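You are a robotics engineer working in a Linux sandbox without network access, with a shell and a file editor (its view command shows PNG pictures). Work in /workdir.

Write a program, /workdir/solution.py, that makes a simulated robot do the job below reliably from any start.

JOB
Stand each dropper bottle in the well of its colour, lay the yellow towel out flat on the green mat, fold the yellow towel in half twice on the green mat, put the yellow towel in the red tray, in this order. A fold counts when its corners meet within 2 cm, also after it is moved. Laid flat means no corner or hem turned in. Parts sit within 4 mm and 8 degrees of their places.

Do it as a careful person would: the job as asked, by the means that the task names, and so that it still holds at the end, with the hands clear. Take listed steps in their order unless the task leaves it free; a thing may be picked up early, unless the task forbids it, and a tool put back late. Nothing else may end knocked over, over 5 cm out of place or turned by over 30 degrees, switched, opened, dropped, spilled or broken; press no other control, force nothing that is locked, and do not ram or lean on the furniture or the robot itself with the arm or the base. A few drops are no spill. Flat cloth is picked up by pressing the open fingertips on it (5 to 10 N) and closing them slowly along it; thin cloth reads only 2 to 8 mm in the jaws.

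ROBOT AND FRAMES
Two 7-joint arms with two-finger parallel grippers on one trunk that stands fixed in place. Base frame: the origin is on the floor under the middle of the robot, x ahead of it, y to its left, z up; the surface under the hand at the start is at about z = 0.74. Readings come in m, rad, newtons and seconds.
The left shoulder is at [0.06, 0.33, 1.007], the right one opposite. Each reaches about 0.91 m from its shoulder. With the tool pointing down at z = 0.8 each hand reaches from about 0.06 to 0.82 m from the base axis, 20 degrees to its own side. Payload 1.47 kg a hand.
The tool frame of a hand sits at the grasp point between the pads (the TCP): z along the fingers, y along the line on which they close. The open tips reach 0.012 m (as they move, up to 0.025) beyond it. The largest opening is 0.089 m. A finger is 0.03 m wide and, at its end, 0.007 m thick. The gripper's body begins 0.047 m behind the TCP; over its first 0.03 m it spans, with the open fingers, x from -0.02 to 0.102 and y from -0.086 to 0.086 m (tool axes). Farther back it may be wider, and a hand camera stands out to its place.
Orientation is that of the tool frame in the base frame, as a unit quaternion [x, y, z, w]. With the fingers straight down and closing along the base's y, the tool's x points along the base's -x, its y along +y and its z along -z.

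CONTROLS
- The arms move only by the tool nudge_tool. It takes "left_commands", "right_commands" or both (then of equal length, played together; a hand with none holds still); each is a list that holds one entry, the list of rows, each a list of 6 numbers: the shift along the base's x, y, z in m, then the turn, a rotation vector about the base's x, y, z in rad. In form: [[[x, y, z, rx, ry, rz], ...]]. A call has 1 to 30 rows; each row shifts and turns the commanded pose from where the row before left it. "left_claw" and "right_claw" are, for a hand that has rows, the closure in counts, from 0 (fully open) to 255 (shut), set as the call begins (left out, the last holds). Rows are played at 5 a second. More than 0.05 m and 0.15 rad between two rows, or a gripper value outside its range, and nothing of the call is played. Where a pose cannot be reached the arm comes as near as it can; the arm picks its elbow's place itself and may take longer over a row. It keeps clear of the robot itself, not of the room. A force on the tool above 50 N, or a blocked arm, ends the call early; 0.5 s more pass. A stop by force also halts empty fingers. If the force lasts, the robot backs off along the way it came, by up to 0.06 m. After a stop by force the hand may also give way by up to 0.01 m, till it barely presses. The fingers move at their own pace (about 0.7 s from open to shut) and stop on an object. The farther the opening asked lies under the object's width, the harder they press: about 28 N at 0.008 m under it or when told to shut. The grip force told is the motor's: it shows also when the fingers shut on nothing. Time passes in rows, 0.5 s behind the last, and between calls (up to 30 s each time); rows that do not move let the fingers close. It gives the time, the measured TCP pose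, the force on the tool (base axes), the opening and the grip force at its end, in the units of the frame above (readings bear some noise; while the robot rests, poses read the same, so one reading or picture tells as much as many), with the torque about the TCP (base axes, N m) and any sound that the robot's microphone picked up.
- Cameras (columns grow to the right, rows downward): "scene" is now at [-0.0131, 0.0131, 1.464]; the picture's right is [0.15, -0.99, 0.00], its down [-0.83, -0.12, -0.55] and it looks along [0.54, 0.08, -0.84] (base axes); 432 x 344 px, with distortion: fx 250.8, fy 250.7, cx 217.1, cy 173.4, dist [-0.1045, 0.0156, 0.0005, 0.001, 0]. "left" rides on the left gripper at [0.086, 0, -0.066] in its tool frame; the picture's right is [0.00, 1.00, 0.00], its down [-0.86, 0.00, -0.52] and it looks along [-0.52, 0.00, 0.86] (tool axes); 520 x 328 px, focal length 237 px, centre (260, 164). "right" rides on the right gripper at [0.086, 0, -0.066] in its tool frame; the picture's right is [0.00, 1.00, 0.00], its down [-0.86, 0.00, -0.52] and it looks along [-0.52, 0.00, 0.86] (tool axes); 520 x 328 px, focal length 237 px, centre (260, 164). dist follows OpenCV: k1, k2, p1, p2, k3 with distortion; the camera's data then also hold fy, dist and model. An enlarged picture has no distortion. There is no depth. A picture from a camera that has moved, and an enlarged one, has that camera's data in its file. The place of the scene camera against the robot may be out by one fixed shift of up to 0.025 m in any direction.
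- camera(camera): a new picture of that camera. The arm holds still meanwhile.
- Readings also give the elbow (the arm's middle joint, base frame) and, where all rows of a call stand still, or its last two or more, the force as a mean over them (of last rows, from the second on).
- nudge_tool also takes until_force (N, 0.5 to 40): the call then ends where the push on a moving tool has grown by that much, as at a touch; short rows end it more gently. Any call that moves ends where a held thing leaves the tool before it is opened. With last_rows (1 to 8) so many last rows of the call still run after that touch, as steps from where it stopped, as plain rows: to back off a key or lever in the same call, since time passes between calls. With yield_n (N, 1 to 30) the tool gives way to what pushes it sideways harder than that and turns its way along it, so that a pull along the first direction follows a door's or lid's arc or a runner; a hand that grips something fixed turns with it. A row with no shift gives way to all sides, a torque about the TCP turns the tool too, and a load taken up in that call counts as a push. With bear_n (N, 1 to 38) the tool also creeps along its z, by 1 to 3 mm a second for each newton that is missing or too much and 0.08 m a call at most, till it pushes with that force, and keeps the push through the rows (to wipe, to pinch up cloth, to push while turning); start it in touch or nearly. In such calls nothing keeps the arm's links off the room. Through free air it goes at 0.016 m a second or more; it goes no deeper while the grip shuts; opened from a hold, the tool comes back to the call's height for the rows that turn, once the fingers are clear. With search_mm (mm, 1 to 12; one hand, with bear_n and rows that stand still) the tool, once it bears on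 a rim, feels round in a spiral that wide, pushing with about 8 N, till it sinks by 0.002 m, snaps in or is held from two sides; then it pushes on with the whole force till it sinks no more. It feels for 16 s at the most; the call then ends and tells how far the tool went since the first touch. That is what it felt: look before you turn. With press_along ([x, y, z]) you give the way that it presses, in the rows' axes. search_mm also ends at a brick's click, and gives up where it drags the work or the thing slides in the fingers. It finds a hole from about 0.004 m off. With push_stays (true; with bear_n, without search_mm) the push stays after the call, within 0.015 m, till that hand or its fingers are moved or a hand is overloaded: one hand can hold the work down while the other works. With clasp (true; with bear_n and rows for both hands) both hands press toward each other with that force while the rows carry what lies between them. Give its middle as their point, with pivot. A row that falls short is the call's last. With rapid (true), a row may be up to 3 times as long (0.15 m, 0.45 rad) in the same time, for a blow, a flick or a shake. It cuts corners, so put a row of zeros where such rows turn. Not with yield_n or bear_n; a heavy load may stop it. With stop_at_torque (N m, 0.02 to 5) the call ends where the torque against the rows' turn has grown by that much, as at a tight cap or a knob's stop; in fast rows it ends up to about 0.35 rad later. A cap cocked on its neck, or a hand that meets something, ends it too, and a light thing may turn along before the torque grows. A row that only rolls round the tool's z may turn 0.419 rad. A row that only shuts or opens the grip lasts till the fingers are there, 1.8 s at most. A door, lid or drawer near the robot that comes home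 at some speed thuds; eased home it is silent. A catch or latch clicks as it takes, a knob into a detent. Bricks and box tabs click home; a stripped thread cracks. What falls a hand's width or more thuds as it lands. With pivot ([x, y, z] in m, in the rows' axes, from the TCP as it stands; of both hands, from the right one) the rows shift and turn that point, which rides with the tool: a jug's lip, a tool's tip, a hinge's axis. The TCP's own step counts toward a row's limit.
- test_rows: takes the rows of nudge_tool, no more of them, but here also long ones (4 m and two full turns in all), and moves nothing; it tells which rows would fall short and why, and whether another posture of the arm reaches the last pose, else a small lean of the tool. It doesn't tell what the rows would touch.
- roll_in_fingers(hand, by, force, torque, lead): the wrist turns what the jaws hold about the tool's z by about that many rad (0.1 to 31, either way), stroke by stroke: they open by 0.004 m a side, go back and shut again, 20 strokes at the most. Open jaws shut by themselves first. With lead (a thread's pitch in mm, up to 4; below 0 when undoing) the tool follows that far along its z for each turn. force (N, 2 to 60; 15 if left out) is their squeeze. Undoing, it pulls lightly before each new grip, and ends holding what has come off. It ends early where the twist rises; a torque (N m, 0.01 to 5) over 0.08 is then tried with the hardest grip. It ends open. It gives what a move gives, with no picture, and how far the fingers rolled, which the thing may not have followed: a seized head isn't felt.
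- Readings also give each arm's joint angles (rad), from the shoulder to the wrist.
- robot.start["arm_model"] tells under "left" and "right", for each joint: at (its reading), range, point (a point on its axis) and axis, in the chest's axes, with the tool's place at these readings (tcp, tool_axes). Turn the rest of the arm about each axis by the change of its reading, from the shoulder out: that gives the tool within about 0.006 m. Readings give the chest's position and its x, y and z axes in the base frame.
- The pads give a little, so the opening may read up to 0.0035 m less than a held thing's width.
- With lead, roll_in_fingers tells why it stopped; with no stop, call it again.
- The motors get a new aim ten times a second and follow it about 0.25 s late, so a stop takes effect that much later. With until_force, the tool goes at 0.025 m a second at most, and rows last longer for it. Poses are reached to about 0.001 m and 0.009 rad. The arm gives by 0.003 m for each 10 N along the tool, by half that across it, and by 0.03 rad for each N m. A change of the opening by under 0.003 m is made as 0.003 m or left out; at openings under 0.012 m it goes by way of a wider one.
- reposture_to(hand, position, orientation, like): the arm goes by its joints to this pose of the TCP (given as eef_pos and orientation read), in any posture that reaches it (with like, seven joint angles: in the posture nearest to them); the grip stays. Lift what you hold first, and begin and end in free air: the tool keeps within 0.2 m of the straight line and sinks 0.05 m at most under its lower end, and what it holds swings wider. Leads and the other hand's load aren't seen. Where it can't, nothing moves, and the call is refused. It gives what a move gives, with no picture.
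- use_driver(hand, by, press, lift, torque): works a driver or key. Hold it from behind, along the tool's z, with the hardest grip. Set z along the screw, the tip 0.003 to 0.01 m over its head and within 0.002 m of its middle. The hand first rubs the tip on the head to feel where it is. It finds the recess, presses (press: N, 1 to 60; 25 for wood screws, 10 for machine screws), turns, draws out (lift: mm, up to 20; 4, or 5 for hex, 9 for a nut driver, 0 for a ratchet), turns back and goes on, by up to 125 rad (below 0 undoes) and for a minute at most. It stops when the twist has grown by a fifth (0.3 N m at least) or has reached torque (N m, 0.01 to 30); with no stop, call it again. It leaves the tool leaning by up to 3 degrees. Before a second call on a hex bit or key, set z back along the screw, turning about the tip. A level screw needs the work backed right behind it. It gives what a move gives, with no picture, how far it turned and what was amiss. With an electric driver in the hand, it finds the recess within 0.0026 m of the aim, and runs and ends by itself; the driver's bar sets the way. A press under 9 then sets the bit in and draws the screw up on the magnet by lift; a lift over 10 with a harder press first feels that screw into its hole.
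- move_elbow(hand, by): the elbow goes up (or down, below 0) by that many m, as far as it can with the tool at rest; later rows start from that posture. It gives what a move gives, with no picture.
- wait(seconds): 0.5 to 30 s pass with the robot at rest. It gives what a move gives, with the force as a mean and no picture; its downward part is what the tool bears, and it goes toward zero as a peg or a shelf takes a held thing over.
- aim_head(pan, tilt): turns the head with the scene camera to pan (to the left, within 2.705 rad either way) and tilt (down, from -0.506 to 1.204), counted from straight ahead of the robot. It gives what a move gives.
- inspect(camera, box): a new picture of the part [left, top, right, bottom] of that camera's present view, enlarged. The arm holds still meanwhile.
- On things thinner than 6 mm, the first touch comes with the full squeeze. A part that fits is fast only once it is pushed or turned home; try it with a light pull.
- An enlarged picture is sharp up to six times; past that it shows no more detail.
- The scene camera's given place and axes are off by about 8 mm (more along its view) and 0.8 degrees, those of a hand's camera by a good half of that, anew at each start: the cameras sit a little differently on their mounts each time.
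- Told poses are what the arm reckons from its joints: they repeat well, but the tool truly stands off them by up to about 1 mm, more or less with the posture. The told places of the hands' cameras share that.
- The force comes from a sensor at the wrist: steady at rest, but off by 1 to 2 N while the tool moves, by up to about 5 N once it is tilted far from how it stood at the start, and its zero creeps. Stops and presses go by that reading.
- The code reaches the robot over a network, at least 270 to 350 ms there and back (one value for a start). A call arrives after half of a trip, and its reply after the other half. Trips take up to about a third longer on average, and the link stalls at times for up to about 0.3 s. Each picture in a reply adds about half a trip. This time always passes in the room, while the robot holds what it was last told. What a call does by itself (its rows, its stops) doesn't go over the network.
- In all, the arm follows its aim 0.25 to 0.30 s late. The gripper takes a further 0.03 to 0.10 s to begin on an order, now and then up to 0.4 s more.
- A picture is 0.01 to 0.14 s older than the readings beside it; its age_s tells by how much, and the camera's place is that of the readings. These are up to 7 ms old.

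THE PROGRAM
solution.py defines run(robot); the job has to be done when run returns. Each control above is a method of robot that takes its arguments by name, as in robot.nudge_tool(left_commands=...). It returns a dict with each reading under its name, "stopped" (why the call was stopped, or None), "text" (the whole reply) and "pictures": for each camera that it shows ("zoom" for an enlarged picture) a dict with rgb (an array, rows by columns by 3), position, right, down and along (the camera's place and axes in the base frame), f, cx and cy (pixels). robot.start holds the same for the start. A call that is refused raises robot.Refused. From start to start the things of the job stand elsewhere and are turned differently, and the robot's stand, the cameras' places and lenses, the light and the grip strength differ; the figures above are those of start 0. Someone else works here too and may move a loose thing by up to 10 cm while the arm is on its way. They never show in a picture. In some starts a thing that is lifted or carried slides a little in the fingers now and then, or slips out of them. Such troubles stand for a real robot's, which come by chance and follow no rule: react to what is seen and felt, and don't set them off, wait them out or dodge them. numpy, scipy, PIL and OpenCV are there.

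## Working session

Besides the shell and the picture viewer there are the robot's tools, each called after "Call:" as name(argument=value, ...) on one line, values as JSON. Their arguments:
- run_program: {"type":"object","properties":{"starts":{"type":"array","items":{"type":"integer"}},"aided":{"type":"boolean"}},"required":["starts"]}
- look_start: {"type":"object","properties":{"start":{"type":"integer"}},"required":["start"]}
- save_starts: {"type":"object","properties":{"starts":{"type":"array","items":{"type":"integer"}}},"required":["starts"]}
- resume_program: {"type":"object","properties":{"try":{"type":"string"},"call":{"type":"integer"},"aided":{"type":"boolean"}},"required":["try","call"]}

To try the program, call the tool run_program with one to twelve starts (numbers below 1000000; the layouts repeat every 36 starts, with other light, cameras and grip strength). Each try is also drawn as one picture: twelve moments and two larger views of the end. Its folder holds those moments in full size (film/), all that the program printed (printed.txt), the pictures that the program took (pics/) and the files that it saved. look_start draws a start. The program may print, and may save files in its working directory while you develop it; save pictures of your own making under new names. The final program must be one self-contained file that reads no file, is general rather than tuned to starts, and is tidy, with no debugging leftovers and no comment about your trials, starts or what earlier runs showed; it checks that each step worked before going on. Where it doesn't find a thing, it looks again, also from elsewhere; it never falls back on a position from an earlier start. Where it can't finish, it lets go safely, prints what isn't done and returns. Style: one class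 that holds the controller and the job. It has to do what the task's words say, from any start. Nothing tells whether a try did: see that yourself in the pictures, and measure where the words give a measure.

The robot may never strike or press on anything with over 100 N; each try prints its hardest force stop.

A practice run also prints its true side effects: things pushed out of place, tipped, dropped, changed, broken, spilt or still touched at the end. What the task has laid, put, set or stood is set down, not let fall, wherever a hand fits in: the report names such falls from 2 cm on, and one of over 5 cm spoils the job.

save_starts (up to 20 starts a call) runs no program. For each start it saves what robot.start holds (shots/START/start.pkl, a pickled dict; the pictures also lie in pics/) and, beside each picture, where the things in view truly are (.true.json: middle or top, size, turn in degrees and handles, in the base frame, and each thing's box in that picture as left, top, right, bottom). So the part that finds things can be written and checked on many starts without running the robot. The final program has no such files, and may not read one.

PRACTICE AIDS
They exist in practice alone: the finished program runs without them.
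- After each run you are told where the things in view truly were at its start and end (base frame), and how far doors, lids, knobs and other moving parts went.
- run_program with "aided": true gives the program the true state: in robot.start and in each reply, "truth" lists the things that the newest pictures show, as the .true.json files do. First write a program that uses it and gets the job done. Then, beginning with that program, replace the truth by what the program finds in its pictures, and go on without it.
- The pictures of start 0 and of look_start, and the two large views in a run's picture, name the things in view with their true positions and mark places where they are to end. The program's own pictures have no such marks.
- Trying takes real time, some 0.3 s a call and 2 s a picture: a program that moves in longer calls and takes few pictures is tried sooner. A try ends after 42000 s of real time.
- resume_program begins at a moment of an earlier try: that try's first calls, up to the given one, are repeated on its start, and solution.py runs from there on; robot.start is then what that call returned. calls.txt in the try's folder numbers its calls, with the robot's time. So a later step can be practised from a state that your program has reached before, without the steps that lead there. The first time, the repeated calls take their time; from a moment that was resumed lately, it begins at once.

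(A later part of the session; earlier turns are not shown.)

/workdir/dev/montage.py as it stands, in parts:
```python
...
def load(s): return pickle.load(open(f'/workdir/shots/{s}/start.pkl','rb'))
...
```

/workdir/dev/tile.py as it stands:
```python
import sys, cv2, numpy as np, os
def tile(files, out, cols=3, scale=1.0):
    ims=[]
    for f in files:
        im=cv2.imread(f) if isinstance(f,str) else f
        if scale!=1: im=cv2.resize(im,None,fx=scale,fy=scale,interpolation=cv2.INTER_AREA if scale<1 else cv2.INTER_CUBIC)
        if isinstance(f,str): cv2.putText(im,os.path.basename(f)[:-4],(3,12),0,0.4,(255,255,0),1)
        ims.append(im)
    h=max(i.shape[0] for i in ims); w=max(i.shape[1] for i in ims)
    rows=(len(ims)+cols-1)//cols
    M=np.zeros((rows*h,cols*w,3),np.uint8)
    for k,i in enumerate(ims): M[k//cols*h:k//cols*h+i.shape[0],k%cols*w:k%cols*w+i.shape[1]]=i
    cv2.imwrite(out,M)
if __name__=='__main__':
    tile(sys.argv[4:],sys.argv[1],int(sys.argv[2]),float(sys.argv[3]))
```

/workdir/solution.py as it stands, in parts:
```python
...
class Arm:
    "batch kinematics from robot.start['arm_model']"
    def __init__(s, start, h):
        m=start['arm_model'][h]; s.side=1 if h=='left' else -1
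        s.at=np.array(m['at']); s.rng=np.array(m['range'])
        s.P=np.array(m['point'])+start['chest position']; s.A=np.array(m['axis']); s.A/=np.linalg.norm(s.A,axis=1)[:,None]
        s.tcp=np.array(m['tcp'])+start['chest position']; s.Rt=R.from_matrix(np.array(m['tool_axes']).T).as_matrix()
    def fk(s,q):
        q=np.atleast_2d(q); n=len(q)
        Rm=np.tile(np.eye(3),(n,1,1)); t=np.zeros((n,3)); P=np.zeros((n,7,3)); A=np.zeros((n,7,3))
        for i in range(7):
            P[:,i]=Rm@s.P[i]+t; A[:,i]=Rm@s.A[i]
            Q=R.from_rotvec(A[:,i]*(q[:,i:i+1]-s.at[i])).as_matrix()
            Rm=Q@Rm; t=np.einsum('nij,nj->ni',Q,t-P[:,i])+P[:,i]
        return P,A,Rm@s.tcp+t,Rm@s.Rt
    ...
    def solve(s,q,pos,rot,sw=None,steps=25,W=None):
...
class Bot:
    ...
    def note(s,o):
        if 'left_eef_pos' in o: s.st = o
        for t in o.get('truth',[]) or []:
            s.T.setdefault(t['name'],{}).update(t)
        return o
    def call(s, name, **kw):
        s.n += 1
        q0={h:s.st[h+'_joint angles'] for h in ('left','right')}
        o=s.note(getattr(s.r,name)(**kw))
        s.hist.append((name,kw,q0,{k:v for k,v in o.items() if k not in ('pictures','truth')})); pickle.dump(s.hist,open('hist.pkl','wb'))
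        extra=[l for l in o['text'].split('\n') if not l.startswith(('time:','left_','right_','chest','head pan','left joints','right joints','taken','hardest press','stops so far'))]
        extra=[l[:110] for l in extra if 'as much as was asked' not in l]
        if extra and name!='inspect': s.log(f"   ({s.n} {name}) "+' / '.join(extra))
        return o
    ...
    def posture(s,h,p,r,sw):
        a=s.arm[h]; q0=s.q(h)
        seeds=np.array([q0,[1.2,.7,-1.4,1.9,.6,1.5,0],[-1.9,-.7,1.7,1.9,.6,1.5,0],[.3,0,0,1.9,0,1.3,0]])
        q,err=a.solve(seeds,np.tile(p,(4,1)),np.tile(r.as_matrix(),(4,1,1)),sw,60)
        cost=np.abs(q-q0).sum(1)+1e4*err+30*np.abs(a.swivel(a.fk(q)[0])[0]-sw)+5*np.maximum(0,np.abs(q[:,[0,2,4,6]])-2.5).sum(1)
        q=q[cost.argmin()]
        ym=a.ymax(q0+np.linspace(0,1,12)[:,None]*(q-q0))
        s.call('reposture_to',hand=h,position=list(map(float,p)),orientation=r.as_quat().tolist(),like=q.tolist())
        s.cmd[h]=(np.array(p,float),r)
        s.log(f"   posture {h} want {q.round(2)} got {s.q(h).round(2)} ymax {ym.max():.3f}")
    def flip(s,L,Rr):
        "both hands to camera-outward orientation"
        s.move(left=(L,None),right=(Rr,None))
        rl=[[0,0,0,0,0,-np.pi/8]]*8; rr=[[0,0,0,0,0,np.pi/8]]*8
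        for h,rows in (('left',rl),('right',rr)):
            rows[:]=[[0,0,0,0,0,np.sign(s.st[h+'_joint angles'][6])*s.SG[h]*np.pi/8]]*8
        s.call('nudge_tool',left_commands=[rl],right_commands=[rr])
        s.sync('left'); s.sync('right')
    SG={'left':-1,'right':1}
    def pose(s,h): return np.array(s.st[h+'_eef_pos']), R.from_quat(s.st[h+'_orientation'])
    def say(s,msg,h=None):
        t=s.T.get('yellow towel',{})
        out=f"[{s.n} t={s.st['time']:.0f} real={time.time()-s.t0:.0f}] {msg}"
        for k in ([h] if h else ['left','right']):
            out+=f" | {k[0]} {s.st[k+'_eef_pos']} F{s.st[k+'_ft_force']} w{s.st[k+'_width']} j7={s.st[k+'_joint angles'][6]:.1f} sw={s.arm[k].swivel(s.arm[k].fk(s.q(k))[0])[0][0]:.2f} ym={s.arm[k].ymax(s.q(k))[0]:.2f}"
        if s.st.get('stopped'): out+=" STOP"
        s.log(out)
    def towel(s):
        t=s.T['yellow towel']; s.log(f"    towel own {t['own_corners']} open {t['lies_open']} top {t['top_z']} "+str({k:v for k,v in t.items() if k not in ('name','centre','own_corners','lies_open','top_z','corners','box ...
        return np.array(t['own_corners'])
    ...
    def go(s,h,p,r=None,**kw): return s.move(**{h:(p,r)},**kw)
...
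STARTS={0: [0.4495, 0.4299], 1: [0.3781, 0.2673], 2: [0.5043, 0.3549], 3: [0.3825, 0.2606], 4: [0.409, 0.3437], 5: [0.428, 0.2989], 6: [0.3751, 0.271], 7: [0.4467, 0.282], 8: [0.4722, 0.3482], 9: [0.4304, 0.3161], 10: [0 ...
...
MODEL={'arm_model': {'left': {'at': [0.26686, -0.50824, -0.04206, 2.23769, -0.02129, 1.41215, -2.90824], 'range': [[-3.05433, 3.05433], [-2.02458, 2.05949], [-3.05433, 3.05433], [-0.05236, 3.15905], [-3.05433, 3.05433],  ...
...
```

View /workdir/dev/v.png

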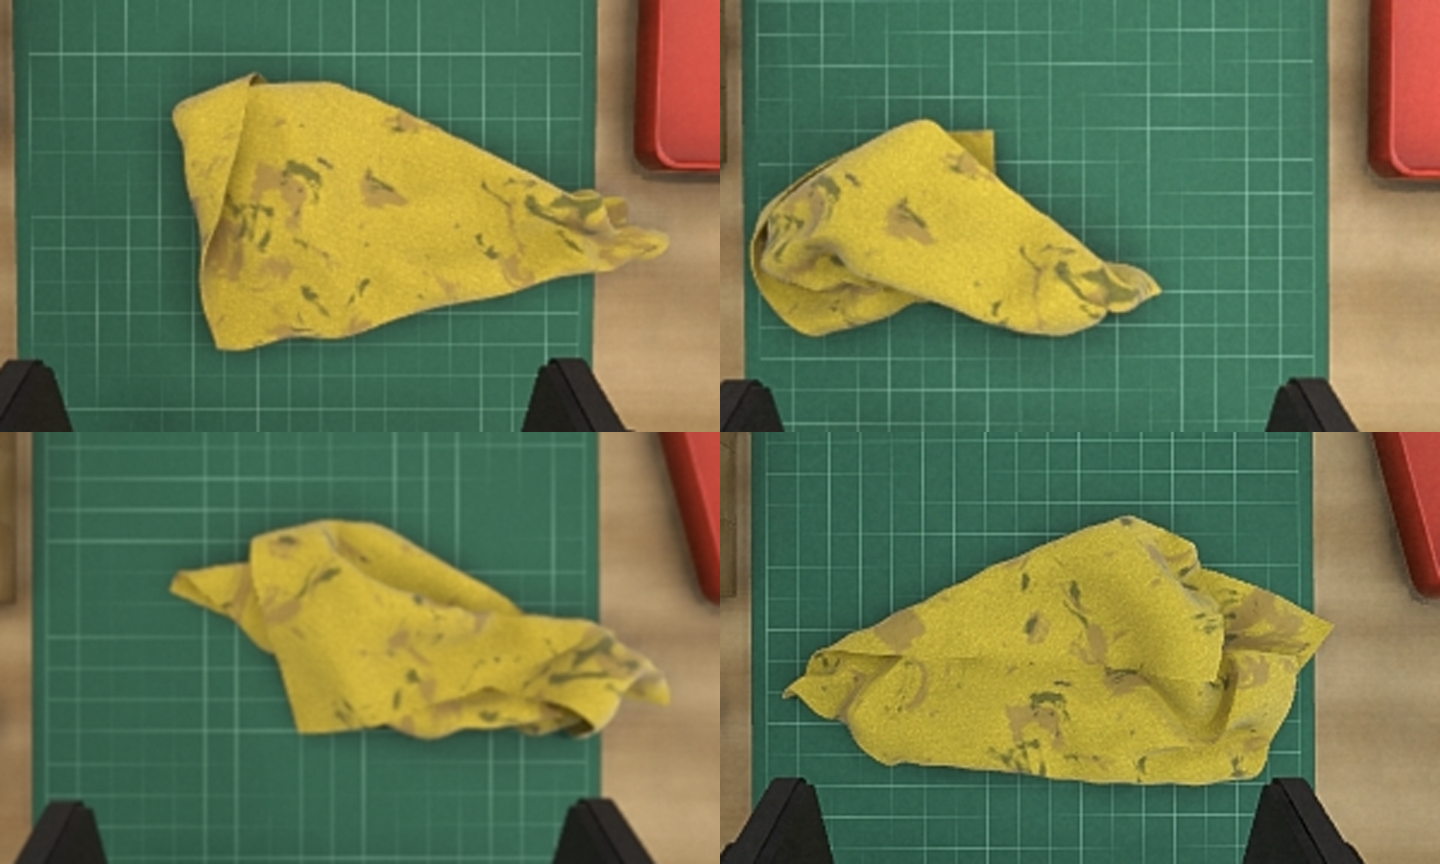

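```bash
cd /workdir
mkdir -p src; cat > src/head.py <<'E'
"""Racks the dropper bottles, then spreads the towel, folds it twice and puts it in the tray."""
from itertools import combinations, product

import cv2
import numpy as np
from scipy import ndimage
from scipy.optimize import least_squares, linear_sum_assignment, minimize
from scipy.spatial.transform import Rotation

HANDS = ('left', 'right')
SIDE = {'left': 1.0, 'right': -1.0}
UP = np.array([0.0, 0.0, 1.0])
JAW_SPAN = 0.089
CAMERA_AT = np.array([0.086, 0.0, -0.066])  # in the tool frame
CAMERA_TILT = 0.542                         # tool tilt at which its camera looks straight down
# Balls that enclose a hand: x, y, z in the tool frame, and radius.
HAND_BALLS = np.array([
    [0, 0, -0.02, 0.022], [0, 0.035, -0.06, 0.022], [0, -0.035, -0.06, 0.022],
    [0, 0.025, -0.1, 0.036], [0, -0.025, -0.1, 0.036], [0, 0, -0.15, 0.045],
    [-0.05, 0, -0.11, 0.028], [0.086, 0, -0.068, 0.022], [0.06, 0, -0.1, 0.015]])
TOWEL_SIDE = 0.27


class Job:
    """The controller of the two arms, and the job done with it."""

    def __init__(self, robot):
        self.robot = robot
        self.state = robot.start
        self.model = {hand: self.read_model(hand) for hand in HANDS}
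        self.mount = {hand: np.eye(4) for hand in HANDS}
        self.table_z = 0.74
        self.mat_z = 0.742
        self.wall_y = None
        self.boxes = []
        self.mat = None
E
cat > src/core.py <<'E'

    # ------------------------------------------------------------------ poses

    @staticmethod
    def frame(place, yaw=0.0, tilt=0.0):
        """Tool pointing down, its camera side towards yaw, its fingers tilted that way."""
        pose = np.eye(4)
        pose[:3, :3] = Rotation.from_euler('ZYX', [yaw, -tilt, np.pi]).as_matrix()
        pose[:3, 3] = place
        return pose

    @staticmethod
    def moved(pose, shift=(0, 0, 0), turn=(0, 0, 0), to=None):
        """The pose shifted (or put at a place) and turned about the base's axes."""
        new = pose.copy()
        new[:3, :3] = Rotation.from_rotvec(turn).as_matrix() @ pose[:3, :3]
        new[:3, 3] = (pose[:3, 3] if to is None else np.asarray(to)) + shift
        return new

    @staticmethod
    def step(a, b):
        """Shift and rotation vector from pose(s) a to pose(s) b."""
        turn = Rotation.from_matrix(b[..., :3, :3] @ np.swapaxes(a[..., :3, :3], -1, -2))
        return np.concatenate([b[..., :3, 3] - a[..., :3, 3], turn.as_rotvec()], -1)

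    @staticmethod
    def unit(vector):
        return vector / (np.linalg.norm(vector, axis=-1, keepdims=True) + 1e-12)

    @staticmethod
    def heading(vector):
        return np.arctan2(vector[1], vector[0])

    @staticmethod
    def towards(angle):
        return np.array([np.cos(angle), np.sin(angle)])

    @staticmethod
    def tip_reach(opening):
        """How far the finger tips stand beyond the TCP."""
        return 0.025 - 0.013 * (opening / JAW_SPAN) ** 3

    def pose(self, hand):
        pose = np.eye(4)
        pose[:3, :3] = Rotation.from_quat(self.state[hand + '_orientation']).as_matrix()
        pose[:3, 3] = self.state[hand + '_eef_pos']
        return pose

    def joints(self, hand):
        return np.array(self.state[hand + '_joint angles'])

    def width(self, hand):
        return self.state[hand + '_width']

    def force(self, hand):
        return np.array(self.state[hand + '_ft_force'])

    # ------------------------------------------------------------- kinematics

    def read_model(self, hand):
        start = self.robot.start
        model = {key: np.array(value, float) for key, value in start['arm_model'][hand].items()}
        model['point'] += start['chest position']
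        model['tcp'] += start['chest position']
        model['axis'] = self.unit(model['axis'])
        model['tool_axes'] = Rotation.from_matrix(model['tool_axes'].T).as_matrix()
        return model

    def forward(self, hand, q):
        """Joint points, joint axes and tool poses for a stack of postures."""
        model = self.model[hand]
        turn, shift = np.tile(np.eye(3), (len(q), 1, 1)), np.zeros((len(q), 3))
        points, axes = np.zeros((2, len(q), 7, 3))
        for j in range(7):
            points[:, j] = turn @ model['point'][j] + shift
            axes[:, j] = turn @ model['axis'][j]
            spin = Rotation.from_rotvec(axes[:, j] * (q[:, [j]] - model['at'][j])).as_matrix()
            turn = spin @ turn
            shift = np.einsum('nij,nj->ni', spin, shift - points[:, j]) + points[:, j]
        tool = np.tile(np.eye(4), (len(q), 1, 1))
        tool[:, :3, :3] = turn @ model['tool_axes']
        tool[:, :3, 3] = turn @ model['tcp'] + shift
        return points, axes, tool

    def inverse(self, hand, q, poses, swivel=None, rounds=3):
        """Postures near q for the poses, and the misses. Swivel swings the elbow inwards."""
        low, high = self.model[hand]['range'].T
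        scale = np.array([1, 1, 1, 0.3, 0.3, 0.3])
        for _ in range(rounds):
            points, axes, tool = self.forward(hand, q)
            error = self.step(tool, poses) * scale
            miss = np.linalg.norm(error, axis=1)
            slope = np.concatenate([np.cross(axes, tool[:, None, :3, 3] - points), axes], 2) * scale
            if swivel is not None:
                line = self.unit(points[:, 4] - points[:, 0])
                inward = self.unit(np.cross(line, UP)) * SIDE[hand]
                upward = np.cross(inward, line) * SIDE[hand]
                a, b = (((points[:, 3] - points[:, 0]) * v).sum(1, keepdims=True) for v in (inward, upward))
                across = (inward * b - upward * a) / (a * a + b * b)
                swing = (np.cross(axes, points[:, [3]] - points) * across[:, None]).sum(2, keepdims=True)
                swing[:, 3:] = 0
                slope = np.concatenate([slope, 0.1 * swing], 2)
                error = np.c_[error, 0.1 * (swivel - np.arctan2(a, b)[:, 0])]
            normal = slope.transpose(0, 2, 1) @ slope + 1e-4 * np.eye(error.shape[1])
            change = (slope @ np.linalg.solve(normal, error[..., None]))[..., 0]
            change *= np.minimum(1, 0.4 / (np.abs(change).max(1, keepdims=True) + 1e-9))
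            q = np.clip(q + change, low, high)
        return q, miss

    def follow(self, hand, q, paths, parts=6):
        """The postures an arm runs through along straight paths, and its worst miss."""
        trail, worst = [q], np.zeros(len(q))
        for k in range(paths.shape[1] - 1):
            step = self.step(paths[:, k], paths[:, k + 1])
            for share in np.arange(1, parts + 1) / parts:
                poses = paths[:, k].copy()
                poses[:, :3, 3] += share * step[:, :3]
                poses[:, :3, :3] = Rotation.from_rotvec(share * step[:, 3:]).as_matrix() @ poses[:, :3, :3]
                q, miss = self.inverse(hand, q, poses, rounds=4)
                worst = np.maximum(worst, miss)
                trail.append(q)
        return np.stack(trail, 1), worst

    def balls(self, hand, q):
        """Balls (x, y, z, radius) around an arm: base to forearm, wrist, then hand."""
        points, axes, tool = self.forward(hand, q.reshape(-1, 7))
        shoulder, elbow, wrist, flange = (points[:, j] for j in (0, 3, 4, 6))
        hub, bulge, back, cheek = (SIDE[hand] * axes[:, j] for j in (1, 3, 4, 5))
        arm = [(shoulder - 0.2 * UP, 0.065), (shoulder - 0.1 * UP, 0.065), (shoulder, 0.065),
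               (shoulder + 0.055 * hub, 0.06), ((shoulder + elbow) / 2, 0.06), (elbow, 0.06),
               (elbow + 0.08 * bulge, 0.062), (wrist + 0.27 * back + 0.055 * bulge, 0.062),
               (wrist + 0.17 * back, 0.055), (wrist + 0.08 * back + 0.04 * cheek, 0.045),
               (wrist + 0.055 * cheek, 0.05), (wrist, 0.05), (flange - 0.11 * tool[:, :3, 2], 0.045),
               (flange - 0.04 * tool[:, :3, 2], 0.045)]
        arm += [(tool[:, :3, :3] @ ball[:3] + tool[:, :3, 3], ball[3]) for ball in HAND_BALLS]
        balls = np.stack([np.c_[centre, np.full(len(centre), radius)] for centre, radius in arm], 1)
        return balls.reshape(q.shape[:-1] + balls.shape[1:])

    @staticmethod
    def gap(a, b):
        """The least distance between two sets of balls."""
        a, b = a[..., :, None, :], b[..., None, :, :]
        return (np.linalg.norm(a[..., :3] - b[..., :3], axis=-1) - a[..., 3] - b[..., 3]).min((-1, -2))

    @staticmethod
    def squeeze(room, least, easy):
        """A cost that is zero with easy room, one with the least, and prohibitive below."""
        return np.clip((easy - room) / (easy - least), 0, None) ** 2 + 100 * (room < least)

    def strain(self, hand, q, balls):
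        """The cost of postures for being near joint limits, the room or the robot itself."""
        low, high = self.model[hand]['range'].T
        centres, radii = balls[..., :3], balls[..., 3]
        cost = self.squeeze(np.minimum(q - low, high - q).min(-1), 0.15, 0.75)
        cost += self.squeeze(q[..., 3], 0.6, 0.9)
        cost += self.squeeze(self.gap(balls[..., :5, :], balls[..., 9:, :]), 0.005, 0.04)
        mast = np.linalg.norm(centres[..., :2] - [-0.04, 0], axis=-1) - radii - 0.05
        cost += self.squeeze(mast.min(-1), 0.0, 0.03)
        cost += self.squeeze((centres[..., 4:, 2] - radii[..., 4:]).min(-1) - self.table_z, 0.003, 0.01)
        if self.wall_y is not None:
            cost += self.squeeze(self.wall_y - (centres[..., 1] + radii).max(-1), 0.004, 0.035)
        for near, far in self.boxes:
            outside = np.maximum(np.maximum(near - centres, centres - far), 0)
            cost += self.squeeze((np.linalg.norm(outside, axis=-1) - radii).min(-1), 0.002, 0.015)
        return cost

    def in_reach(self, hand, pose):
        """The pose, its tool tipped away from the shoulder as far as the reach demands."""
        shoulder = self.model[hand]['point'][0]
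        axis = self.unit(np.cross(pose[:3, 3] - shoulder, UP))
        for angle in np.arange(0, 1.4, 0.05):
            tipped = self.moved(pose, turn=axis * angle)
            along = tipped[:3, 2]
            span = tipped[:3, 3] - 0.247 * along - shoulder
            if np.hypot(span @ along, np.linalg.norm(np.cross(span, along)) - 0.076) < 0.615:
                break
        return tipped

    # --------------------------------------------------------------- planning

    def rate(self, hand, paths, costs):
        """Rates each path from several postures; the first of each is the one rows lead to."""
        paths, now = np.array(paths), self.joints(hand)
        count = len(paths)
        lead = np.stack([np.tile(self.pose(hand), (count, 1, 1)), paths[:, 0]], 1)
        by_rows, miss = self.follow(hand, np.tile(now, (count, 1)), lead, parts=10)
        entries, misses = [by_rows], [miss]
        swivels = (0.35, 0.7, 1.05) if hand == 'left' else (-0.4, 0.0, 0.5)
        for swivel, bend in product(swivels, (-1, 1)):
            seed = np.array([1.4 * bend * np.sign(swivel), 0.6 * bend, -1.4 * bend * np.sign(swivel), 1.9, 0, 1.3, 0])
            q, miss = self.inverse(hand, np.tile(seed, (count, 1)), paths[:, 0], swivel, rounds=18)
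            entries.append(now + np.linspace(0, 1, 11)[:, None] * (q - now)[:, None])
            misses.append(miss)
        entry, miss = np.concatenate(entries), np.concatenate(misses)
        index = np.tile(np.arange(count), len(entries))
        by_joints = np.arange(len(index)) >= count
        keep = miss < 0.002
        entry, index, by_joints = entry[keep], index[keep], by_joints[keep]
        if not len(index):
            return []
        trail, miss = self.follow(hand, entry[:, -1], paths[index])
        balls, entry_balls = self.balls(hand, trail), self.balls(hand, entry)
        on_entry = self.strain(hand, entry, entry_balls)
        heights = entry_balls[:, :, -len(HAND_BALLS), 2]
        sag = heights[:, [0, -1]].min(1) - heights.min(1)
        cost = (np.asarray(costs)[index] + self.strain(hand, trail, balls).max(1) + 100 * (miss > 0.002)
                + 0.3 * np.maximum(on_entry.max(1) - on_entry[:, 0], 0) + 30 * (sag > 0.035)
                + 0.15 * by_joints + 0.02 * np.abs(entry[:, -1] - now).sum(1))
        return [dict(index=index[k], path=paths[index[k]], posture=entry[k, -1], by_joints=by_joints[k],
                     cost=cost[k], balls=balls[k], entry=entry_balls[k]) for k in np.argsort(cost)[:40]]

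    def plan(self, choices):
        """Picks for each hand one of its (paths, costs), clear of the other arm; None if none is."""
        rated = {hand: [option for option in self.rate(hand, *choices[hand]) if option['cost'] < 25]
                 for hand in choices}
        best, least = None, 25.0
        for options in product(*rated.values()):
            plan = dict(zip(rated, options))
            cost = sum(option['cost'] for option in options)
            if cost >= least:
                continue
            left, right = (plan.get(hand) or dict.fromkeys(
                ('entry', 'balls'), self.balls(hand, self.joints(hand)[None])) for hand in HANDS)
            cost += self.squeeze(self.gap(left['balls'], right['balls']).min(), 0.004, 0.04)
            left_first = min(self.gap(left['entry'], right['entry'][:1]).min(),
                             self.gap(left['entry'][-1:], right['entry']).min())
            right_first = min(self.gap(left['entry'][:1], right['entry']).min(),
                              self.gap(left['entry'], right['entry'][-1:]).min())
            cost += 0.3 * self.squeeze(max(left_first, right_first), 0.004, 0.04)
            if cost < least:
                order = HANDS if left_first > right_first else HANDS[::-1]
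                best, least = {hand: plan[hand] for hand in order if hand in plan}, cost
        return best

    def enter(self, plan, opening=None):
        """Brings the hands to the first poses of a plan, in the planned postures."""
        for hand, option in plan.items():
            first = option['path'][0]
            if option['by_joints']:
                self.reposture(hand, first, option['posture'])
            if not self.move({hand: [first]}, opening=opening):
                return False
        return True

    def travel(self, hand, poses, costs=None, opening=None):
        """Takes a free hand to the easiest of the poses."""
        plan = self.plan({hand: ([[pose] for pose in poses], costs or [0.0] * len(poses))})
        return plan is not None and self.enter(plan, opening)

    # ----------------------------------------------------------------- motion

    def call(self, control, **arguments):
        reply = getattr(self.robot, control)(**arguments)
        if 'left_eef_pos' in reply:
            self.state = reply
        return reply

    def reposture(self, hand, pose, posture):
        try:
            self.call('reposture_to', hand=hand, position=pose[:3, 3].tolist(), like=posture.tolist(),
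                      orientation=Rotation.from_matrix(pose[:3, :3]).as_quat().tolist())
        except self.robot.Refused:
            return False
        return not self.state['stopped']

    def play(self, rows, opening=None, **options):
        """Plays rows for one or both hands; False if a call was cut short."""
        for first in range(0, len(next(iter(rows.values()))), 30):
            arguments = dict(options)
            for hand in rows:
                arguments[hand + '_commands'] = [np.asarray(rows[hand][first:first + 30], float).tolist()]
                if opening is not None:
                    arguments[hand + '_claw'] = int(np.clip(round(255 * (1 - opening / JAW_SPAN)), 0, 255))
            reply = self.call('nudge_tool', **arguments)
            if reply['stopped'] or 'out of reach' in reply['text']:
                return False
        return True

    def move(self, paths, speed=0.24, settle=0, **options):
        """Moves the hands together in straight lines through their poses."""
        steps = {hand: self.step(np.array([self.pose(hand), *path[:-1]]), np.array(path))
                 for hand, path in paths.items()}
        stack = np.array(list(steps.values()))
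        counts = np.maximum(np.linalg.norm(stack[..., :3], axis=-1) / (0.2 * speed),
                            np.linalg.norm(stack[..., 3:], axis=-1) / 0.14).max(0)
        counts = np.maximum(np.ceil(counts), 1).astype(int)
        rows = {hand: np.r_[np.repeat(step / counts[:, None], counts, 0), np.zeros((settle, 6))]
                for hand, step in steps.items()}
        return self.play(rows, **options)

    def shift(self, hands, by, **options):
        return self.move({hand: [self.moved(self.pose(hand), by)] for hand in hands}, **options)

    def stay(self, hands, rows=1, **options):
        return self.play({hand: np.zeros((rows, 6)) for hand in hands}, **options)

    def park(self, hand):
        """Lifts a free hand and takes it to its own side, out of the other's way."""
        self.rise([hand])
        place = np.array([0.33, 0.3 if hand == 'left' else -0.4, 1.08])
        if np.linalg.norm(self.pose(hand)[:3, 3] - place) > 0.02:
            self.travel(hand, [self.frame(place, yaw) for yaw in (0.0, -0.6, 0.6)], [0.0, 0.1, 0.1])

    def rise(self, hands, height=0.2):
        low = [hand for hand in hands if self.pose(hand)[2, 3] < self.table_z + height - 0.01]
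        if low:
            tops = {hand: self.moved(self.pose(hand), to=[*self.pose(hand)[:2, 3], self.table_z + height])
                    for hand in low}
            self.move({hand: [self.in_reach(hand, top)] for hand, top in tops.items()})

    def unfold_arms(self):
        """Swings the left elbow away from the wall, then turns both hands' cameras outwards."""
        pose = self.pose('left')
        elbow = self.state['left_elbow']
        if elbow[1] > 0.25:
            posture, _ = self.inverse('left', self.joints('left')[None], pose[None], 0.5, rounds=18)
            self.reposture('left', pose, posture[0])
        self.park('right')
        self.park('left')
E
cat > src/vision.py <<'E'

    # ----------------------------------------------------------------- vision

    def shoot(self, camera, box=None):
        """A new picture, with its camera's told frame (right, down, along, place)."""
        if box is None:
            picture = self.call('camera', camera=camera)['pictures'][camera]
        else:
            picture = self.call('inspect', camera=camera, box=[int(v) for v in box])['pictures']['zoom']
        told = np.eye(4)
        told[:3, :3] = Rotation.from_matrix(
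            np.column_stack([picture[key] for key in ('right', 'down', 'along')])).as_matrix()
        told[:3, 3] = picture['position']
        return dict(picture, told=told, camera=camera)

    def eye(self, picture):
        """Where the picture's camera truly stood."""
        return picture['told'] @ self.mount.get(picture['camera'], np.eye(4))

    def project(self, picture, points):
        eye = self.eye(picture)
        local = (np.asarray(points) - eye[:3, 3]) @ eye[:3, :3]
        flat = local[..., :2] / np.maximum(local[..., 2:], 1e-3)
        if 'dist' in picture:
            radius = np.minimum((flat ** 2).sum(-1, keepdims=True), 3.0)
            flat = flat * (1 + picture['dist'][0] * radius + picture['dist'][1] * radius ** 2)
        return flat * picture['f'] + [picture['cx'] - 0.5, picture['cy'] - 0.5]

    def cast(self, picture, pixels, height):
        """Where the rays through pixels of an undistorted picture meet a level plane."""
        eye = self.eye(picture)
        flat = (np.asarray(pixels, float) - [picture['cx'] - 0.5, picture['cy'] - 0.5]) / picture['f']
        rays = np.concatenate([flat, np.ones(flat.shape[:-1] + (1,))], -1) @ eye[:3, :3].T
        return eye[:3, 3] + rays * (height - eye[2, 3]) / rays[..., 2:]

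    def sample(self, picture, points, image=None):
        """The picture's colours at points in space; NaN where it does not show them."""
        image = picture['rgb'].astype(np.float32) if image is None else image
        pixels = self.project(picture, points).astype(np.float32)
        grid = pixels.reshape(-1, pixels.shape[-2], 2)
        values = cv2.remap(image, grid[..., 0], grid[..., 1], cv2.INTER_LINEAR,
                           borderMode=cv2.BORDER_CONSTANT, borderValue=(np.nan,) * 4)
        return values.reshape(pixels.shape[:-1] + image.shape[2:])

    @staticmethod
    def grid(centre, half, cell, height):
        """Points of a level raster: rows run along x, columns along y."""
        half = np.broadcast_to(half, 2)
        x, y = (centre[k] + np.arange(-half[k], half[k], cell) for k in (0, 1))
        return np.stack([*np.meshgrid(x, y, indexing='ij'), np.full((len(x), len(y)), height)], -1)

    def hover(self, hand, eye, yaws=(0.0,), tilts=(CAMERA_TILT,)):
        """Takes a hand's camera to a place, looking straight down if it can."""
        poses, costs = [], []
        for (i, yaw), (j, tilt) in product(enumerate(yaws), enumerate(tilts)):
            pose = self.frame(eye, yaw, tilt)
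            poses.append(self.moved(pose, -pose[:3, :3] @ CAMERA_AT))
            costs.append(0.5 * i + j)
        return self.travel(hand, poses, costs, opening=JAW_SPAN)

    def box_around(self, hand, points):
        """The part of a hand camera's view that holds the points."""
        start = self.robot.start
        first = start['pictures'][hand]
        axes = np.column_stack([first[key] for key in ('right', 'down', 'along')])
        axes = self.pose(hand)[:3, :3] @ Rotation.from_quat(start[hand + '_orientation']).as_matrix().T @ axes
        told = np.eye(4)
        told[:3, :3], told[:3, 3] = axes, self.pose(hand)[:3] @ [*CAMERA_AT, 1]
        pixels = self.project(dict(first, told=told, camera=hand), points).reshape(-1, 2)
        size = np.array(first['rgb'].shape[1::-1])
        half = size * min(0.5, (np.ptp(pixels, axis=0) / size).max() / 2)
        middle = np.clip((pixels.min(0) + pixels.max(0)) / 2, half, size - half)
        return [*(middle - half), *(middle + half)]
E
cat > dev/build.py <<'E'
import sys,pickle,os
parts=[p for p in ('head','core','vision','survey','bottles','towel','fold','tail') if os.path.exists(f'/workdir/src/{p}.py')]
s=''.join(open(f'/workdir/src/{p}.py').read() for p in parts)
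if len(sys.argv)>1:
    tab={k:pickle.load(open(f'/workdir/shots/{k}/start.pkl','rb'))['left_eef_pos'][:2] for k in range(36)}
    d=pickle.load(open('/workdir/shots/3/start.pkl','rb'))
    s+=f"\n\nSTARTS={tab}\nMODEL={ {k:d[k] for k in ('arm_model','chest position')} }\n"
    s+=open('/workdir/dev/dbg.py').read()
    for f in sys.argv[1:]: s+=open(f).read()
open('/workdir/solution.py','w').write(s)
compile(s,'solution.py','exec')
E
cat > dev/dbg.py <<'E'
import time, pickle, traceback
def which(robot): return min(STARTS,key=lambda k:np.abs(np.array(STARTS[k])-robot.start['left_eef_pos'][:2]).sum())
class Dbg(Job):
    def __init__(s, robot):
        s.T={}; s.n=0; s.t0=time.time(); s.npic=0
        for k,v in MODEL.items(): robot.start.setdefault(k,v)
        s.note(robot.start)
        Job.__init__(s,robot)
    def note(s,o):
        for t in o.get('truth',[]) or []: s.T.setdefault(t['name'],{}).update(t)
    def log(s,m):
        with open('log.txt','a') as f: f.write(str(m)+'\n')
    def call(s,control,**kw):
        s.n+=1
        try: o=Job.call(s,control,**kw)
        except s.robot.Refused as e: s.log(f'   ({s.n} {control}) REFUSED {str(e)[:200]}'); raise
        s.note(o)
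        extra=[l[:130] for l in o['text'].split('\n') if not l.startswith(('time:','left_','right_','chest','head pan','left joints','right joints','taken','hardest press','stops so far')) and 'as much as was asked' not in l]
        if extra and control!='inspect': s.log(f"   ({s.n} {control}) "+' / '.join(extra))
        return o
    def say(s,msg,hands=()):
        out=f"[{s.n} t={s.state['time']:.0f} r={time.time()-s.t0:.0f}] {msg}"
        for k in hands: out+=f" | {k[0]} {s.state[k+'_eef_pos']} F{s.state[k+'_ft_force']} w{s.state[k+'_width']}"
        s.log(out)
    def truth(s):
        t=s.T.get('yellow towel')
        if t: s.log(f"    towel {t['own_corners']} open {t['lies_open']} top {t['top_z']} "+str({k:v for k,v in t.items() if k not in ('name','centre','own_corners','lies_open','top_z','corners','box')} or ''))
        return t and np.array(t['own_corners'])
    def keep(s,name,**data):
        s.npic+=1
        pickle.dump(dict(data,truth={k:dict(v) for k,v in s.T.items()},mount=s.mount,mat=s.mat,n=s.n,state={k:v for k,v in s.state.items() if k not in ('pictures','truth')}),open(f'd{s.npic:03d}_{name}.pkl','wb'))
    def plan(s,choices):
        t=time.process_time(); p=Job.plan(s,choices)
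        if p is None: s.log(f'   plan FAILED {[(h,len(c[0])) for h,c in choices.items()]} best '+str({h:[round(float(o["cost"]),1) for o in s.rate(h,*choices[h])[:2]] for h in choices}))
        elif max(o['cost'] for o in p.values())>3 or time.process_time()-t>4: s.log('   plan '+str({h:(int(o['index']),round(float(o['cost']),2),bool(o['by_joints'])) for h,o in p.items()})+f' cpu {time.process_time()-t:.1f}')
        return p
    def fake_survey(s):
        m=np.array(s.T['green mat']['top']); s.mat=m[:2]; s.wall_y=m[1]+0.475
        s.boxes=[(np.array([m[0]+0.05,m[1]+0.19,0.7]),np.array([m[0]+0.19,m[1]+0.36,0.85])),(np.array([m[0]-0.22,m[1]+0.19,0.7]),np.array([m[0]+0.19,m[1]+0.45,0.82]))]
def run(robot):
    b=X(robot)
    try: b.go()
    except Exception: b.log(traceback.format_exc()); print(traceback.format_exc()[-600:])
E
cat > dev/off.py <<'E'
"offline helpers"
import sys,pickle,types,numpy as np,cv2,glob,json,os
sys.path.insert(0,'/workdir/dev')
from tile import tile
def module():
    parts=[p for p in ('head','core','vision','survey','bottles','towel','fold','tail') if os.path.exists(f'/workdir/src/{p}.py')]
    m=types.ModuleType('sol'); exec(compile(''.join(open(f'/workdir/src/{p}.py').read() for p in parts),'sol','exec'),m.__dict__); return m
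M=module()
def job(k=3):
    r=types.SimpleNamespace(start=pickle.load(open(f'/workdir/shots/{k}/start.pkl','rb')),Refused=Exception)
    return M.Job(r)
def things(k):
    T={}
    for cam in ('scene','left','right'):
        for t in json.load(open(f'/workdir/shots/{k}/pics/000_{cam}.true.json'))['things']: T.setdefault(t['name'],{}).update(t)
    return T
E
cat > dev/t.py <<'E'
from off import *
import time
for k in (0,2,5,18,23,35):
    j=job(k); m=np.array(things(k)['green mat']['top']); j.wall_y=m[1]+.475
    q,_=j.inverse('left',j.joints('left')[None],j.pose('left')[None],0.5,rounds=18)
    tr=j.joints('left')+np.linspace(0,1,8)[:,None]*(q[0]-j.joints('left')); b=j.balls('left',tr)
    print(k,j.state['left_elbow'][1],(j.wall_y-(b[...,1]+b[...,3]).max(1)).round(3))
    if j.state['left_elbow'][1]>.25: j.state=dict(j.state); j.state['left_joint angles']=q[0]
    for h in ('right','left'):
        t=time.time(); pl=np.array([0.33, 0.3 if h == 'left' else -0.4, 1.08])
        p=j.plan({h:([[j.frame(pl,y)] for y in (0,-.6,.6)],[0,.1,.1])})
        print('  ',h,p and (p[h]['index'],p[h]['cost'].round(2),p[h]['by_joints'],p[h]['posture'].round(1)),round(time.time()-t,2))
E
cd dev; python3 t.py
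```

```text
0 0.263 [0.052 0.054 0.056 0.058 0.059 0.059 0.059 0.059]
   right (np.int64(2), np.float64(0.18), np.False_, array([-0.1, -0.7, -0.1,  2.3, -0.1,  1.5, -0.8])) 0.06
   left (np.int64(0), np.float64(0.1), np.False_, array([-0.3, -0.7,  0.3,  2.3,  0.2,  1.6, -0.1])) 0.06
2 0.0968 [0.084 0.082 0.08  0.078 0.077 0.077 0.078 0.075]
   right (np.int64(2), np.float64(0.18), np.False_, array([-0.2, -0.7, -0. ,  2.3, -0. ,  1.5, -0.8])) 0.06
   left (np.int64(0), np.float64(0.4), np.False_, array([ 2.3,  0.9, -2.6,  2.3,  0.4,  1.7, -0.4])) 0.06
5 0.3589 [-0.     0.015  0.033  0.053  0.058  0.062  0.067  0.074]
   right (np.int64(2), np.float64(0.18), np.False_, array([-0.1, -0.7, -0.1,  2.3, -0.1,  1.5, -0.8])) 0.06
   left (np.int64(0), np.float64(0.23), np.True_, array([-0.7, -0.8,  0.5,  2.3,  0.4,  1.6, -0.3])) 0.06
18 0.3501 [0.011 0.016 0.028 0.046 0.058 0.064 0.073 0.084]
   right (np.int64(2), np.float64(0.17), np.False_, array([ 0.1, -0.7, -0.2,  2.3, -0.1,  1.5, -0.7])) 0.06
   left (np.int64(0), np.float64(0.25), np.True_, array([-0.7, -0.8,  0.5,  2.3,  0.4,  1.6, -0.3])) 0.06
23 0.3389 [0.021 0.023 0.033 0.05  0.06  0.067 0.077 0.089]
   right (np.int64(2), np.float64(0.18), np.False_, array([-0.3, -0.7,  0. ,  2.3,  0. ,  1.5, -0.9])) 0.06
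   left (np.int64(0), np.float64(0.25), np.True_, array([-0.7, -0.8,  0.5,  2.3,  0.4,  1.6, -0.3])) 0.06
35 0.368 [-0.005  0.007  0.022  0.039  0.056  0.057  0.06   0.065]
   right (np.int64(2), np.float64(0.17), np.False_, array([-0.1, -0.7, -0.1,  2.3, -0.1,  1.5, -0.8])) 0.06
   left (np.int64(0), np.float64(0.22), np.True_, array([-0.7, -0.8,  0.5,  2.3,  0.4,  1.6, -0.3])) 0.06
```

```bash
cd /workdir; ls -la . src dev
```

```text
.:
total 52
drwxr-xr-x  8 agent agent  4096 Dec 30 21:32 .
drwxr-xr-x 22 root  root   4096 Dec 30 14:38 ..
drwxr-xr-x  2 agent agent  4096 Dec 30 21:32 dev
drwxr-xr-x  2 agent agent  4096 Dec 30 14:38 pics
drwxr-xr-x 16 agent agent  4096 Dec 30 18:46 runs
drwxr-xr-x 38 agent agent  4096 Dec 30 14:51 shots
-rw-r--r--  1 agent agent 14742 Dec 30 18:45 solution.py
drwxr-xr-x  2 agent agent  4096 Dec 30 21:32 src
drwxr-xr-x  3 agent agent  4096 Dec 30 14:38 start0

dev:
total 8464
drwxr-xr-x 2 agent agent    4096 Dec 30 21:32 .
drwxr-xr-x 8 agent agent    4096 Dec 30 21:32 ..
-rw-r--r-- 1 agent agent     646 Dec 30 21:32 build.py
-rw-r--r-- 1 agent agent    2803 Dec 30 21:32 dbg.py
-rw-r--r-- 1 agent agent    1374 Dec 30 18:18 e1.py
-rw-r--r-- 1 agent agent    3256 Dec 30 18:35 e2.py
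-rw-r--r-- 1 agent agent    2332 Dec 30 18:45 e3.py
-rw-r--r-- 1 agent agent    2774 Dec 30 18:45 kin.py
-rw-r--r-- 1 agent agent    9636 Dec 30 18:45 lib.py
-rw-r--r-- 1 agent agent 2368075 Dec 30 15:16 m0.png
-rw-r--r-- 1 agent agent 2375090 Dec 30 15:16 m1.png
-rw-r--r-- 1 agent agent 2316670 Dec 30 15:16 m2.png
-rw-r--r-- 1 agent agent    1344 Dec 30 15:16 montage.py
-rw-r--r-- 1 agent agent     773 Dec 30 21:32 off.py
-rw-r--r-- 1 agent agent    1113 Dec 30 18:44 ov.py
-rw-r--r-- 1 agent agent     807 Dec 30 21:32 t.py
-rw-r--r-- 1 agent agent     760 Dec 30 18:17 tile.py
-rw-r--r-- 1 agent agent 1532040 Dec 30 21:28 v.png

src:
total 36
drwxr-xr-x 2 agent agent  4096 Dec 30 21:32 .
drwxr-xr-x 8 agent agent  4096 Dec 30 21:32 ..
-rw-r--r-- 1 agent agent 16556 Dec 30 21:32 core.py
-rw-r--r-- 1 agent agent  1365 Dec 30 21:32 head.py
-rw-r--r-- 1 agent agent  4001 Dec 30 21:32 vision.py
```

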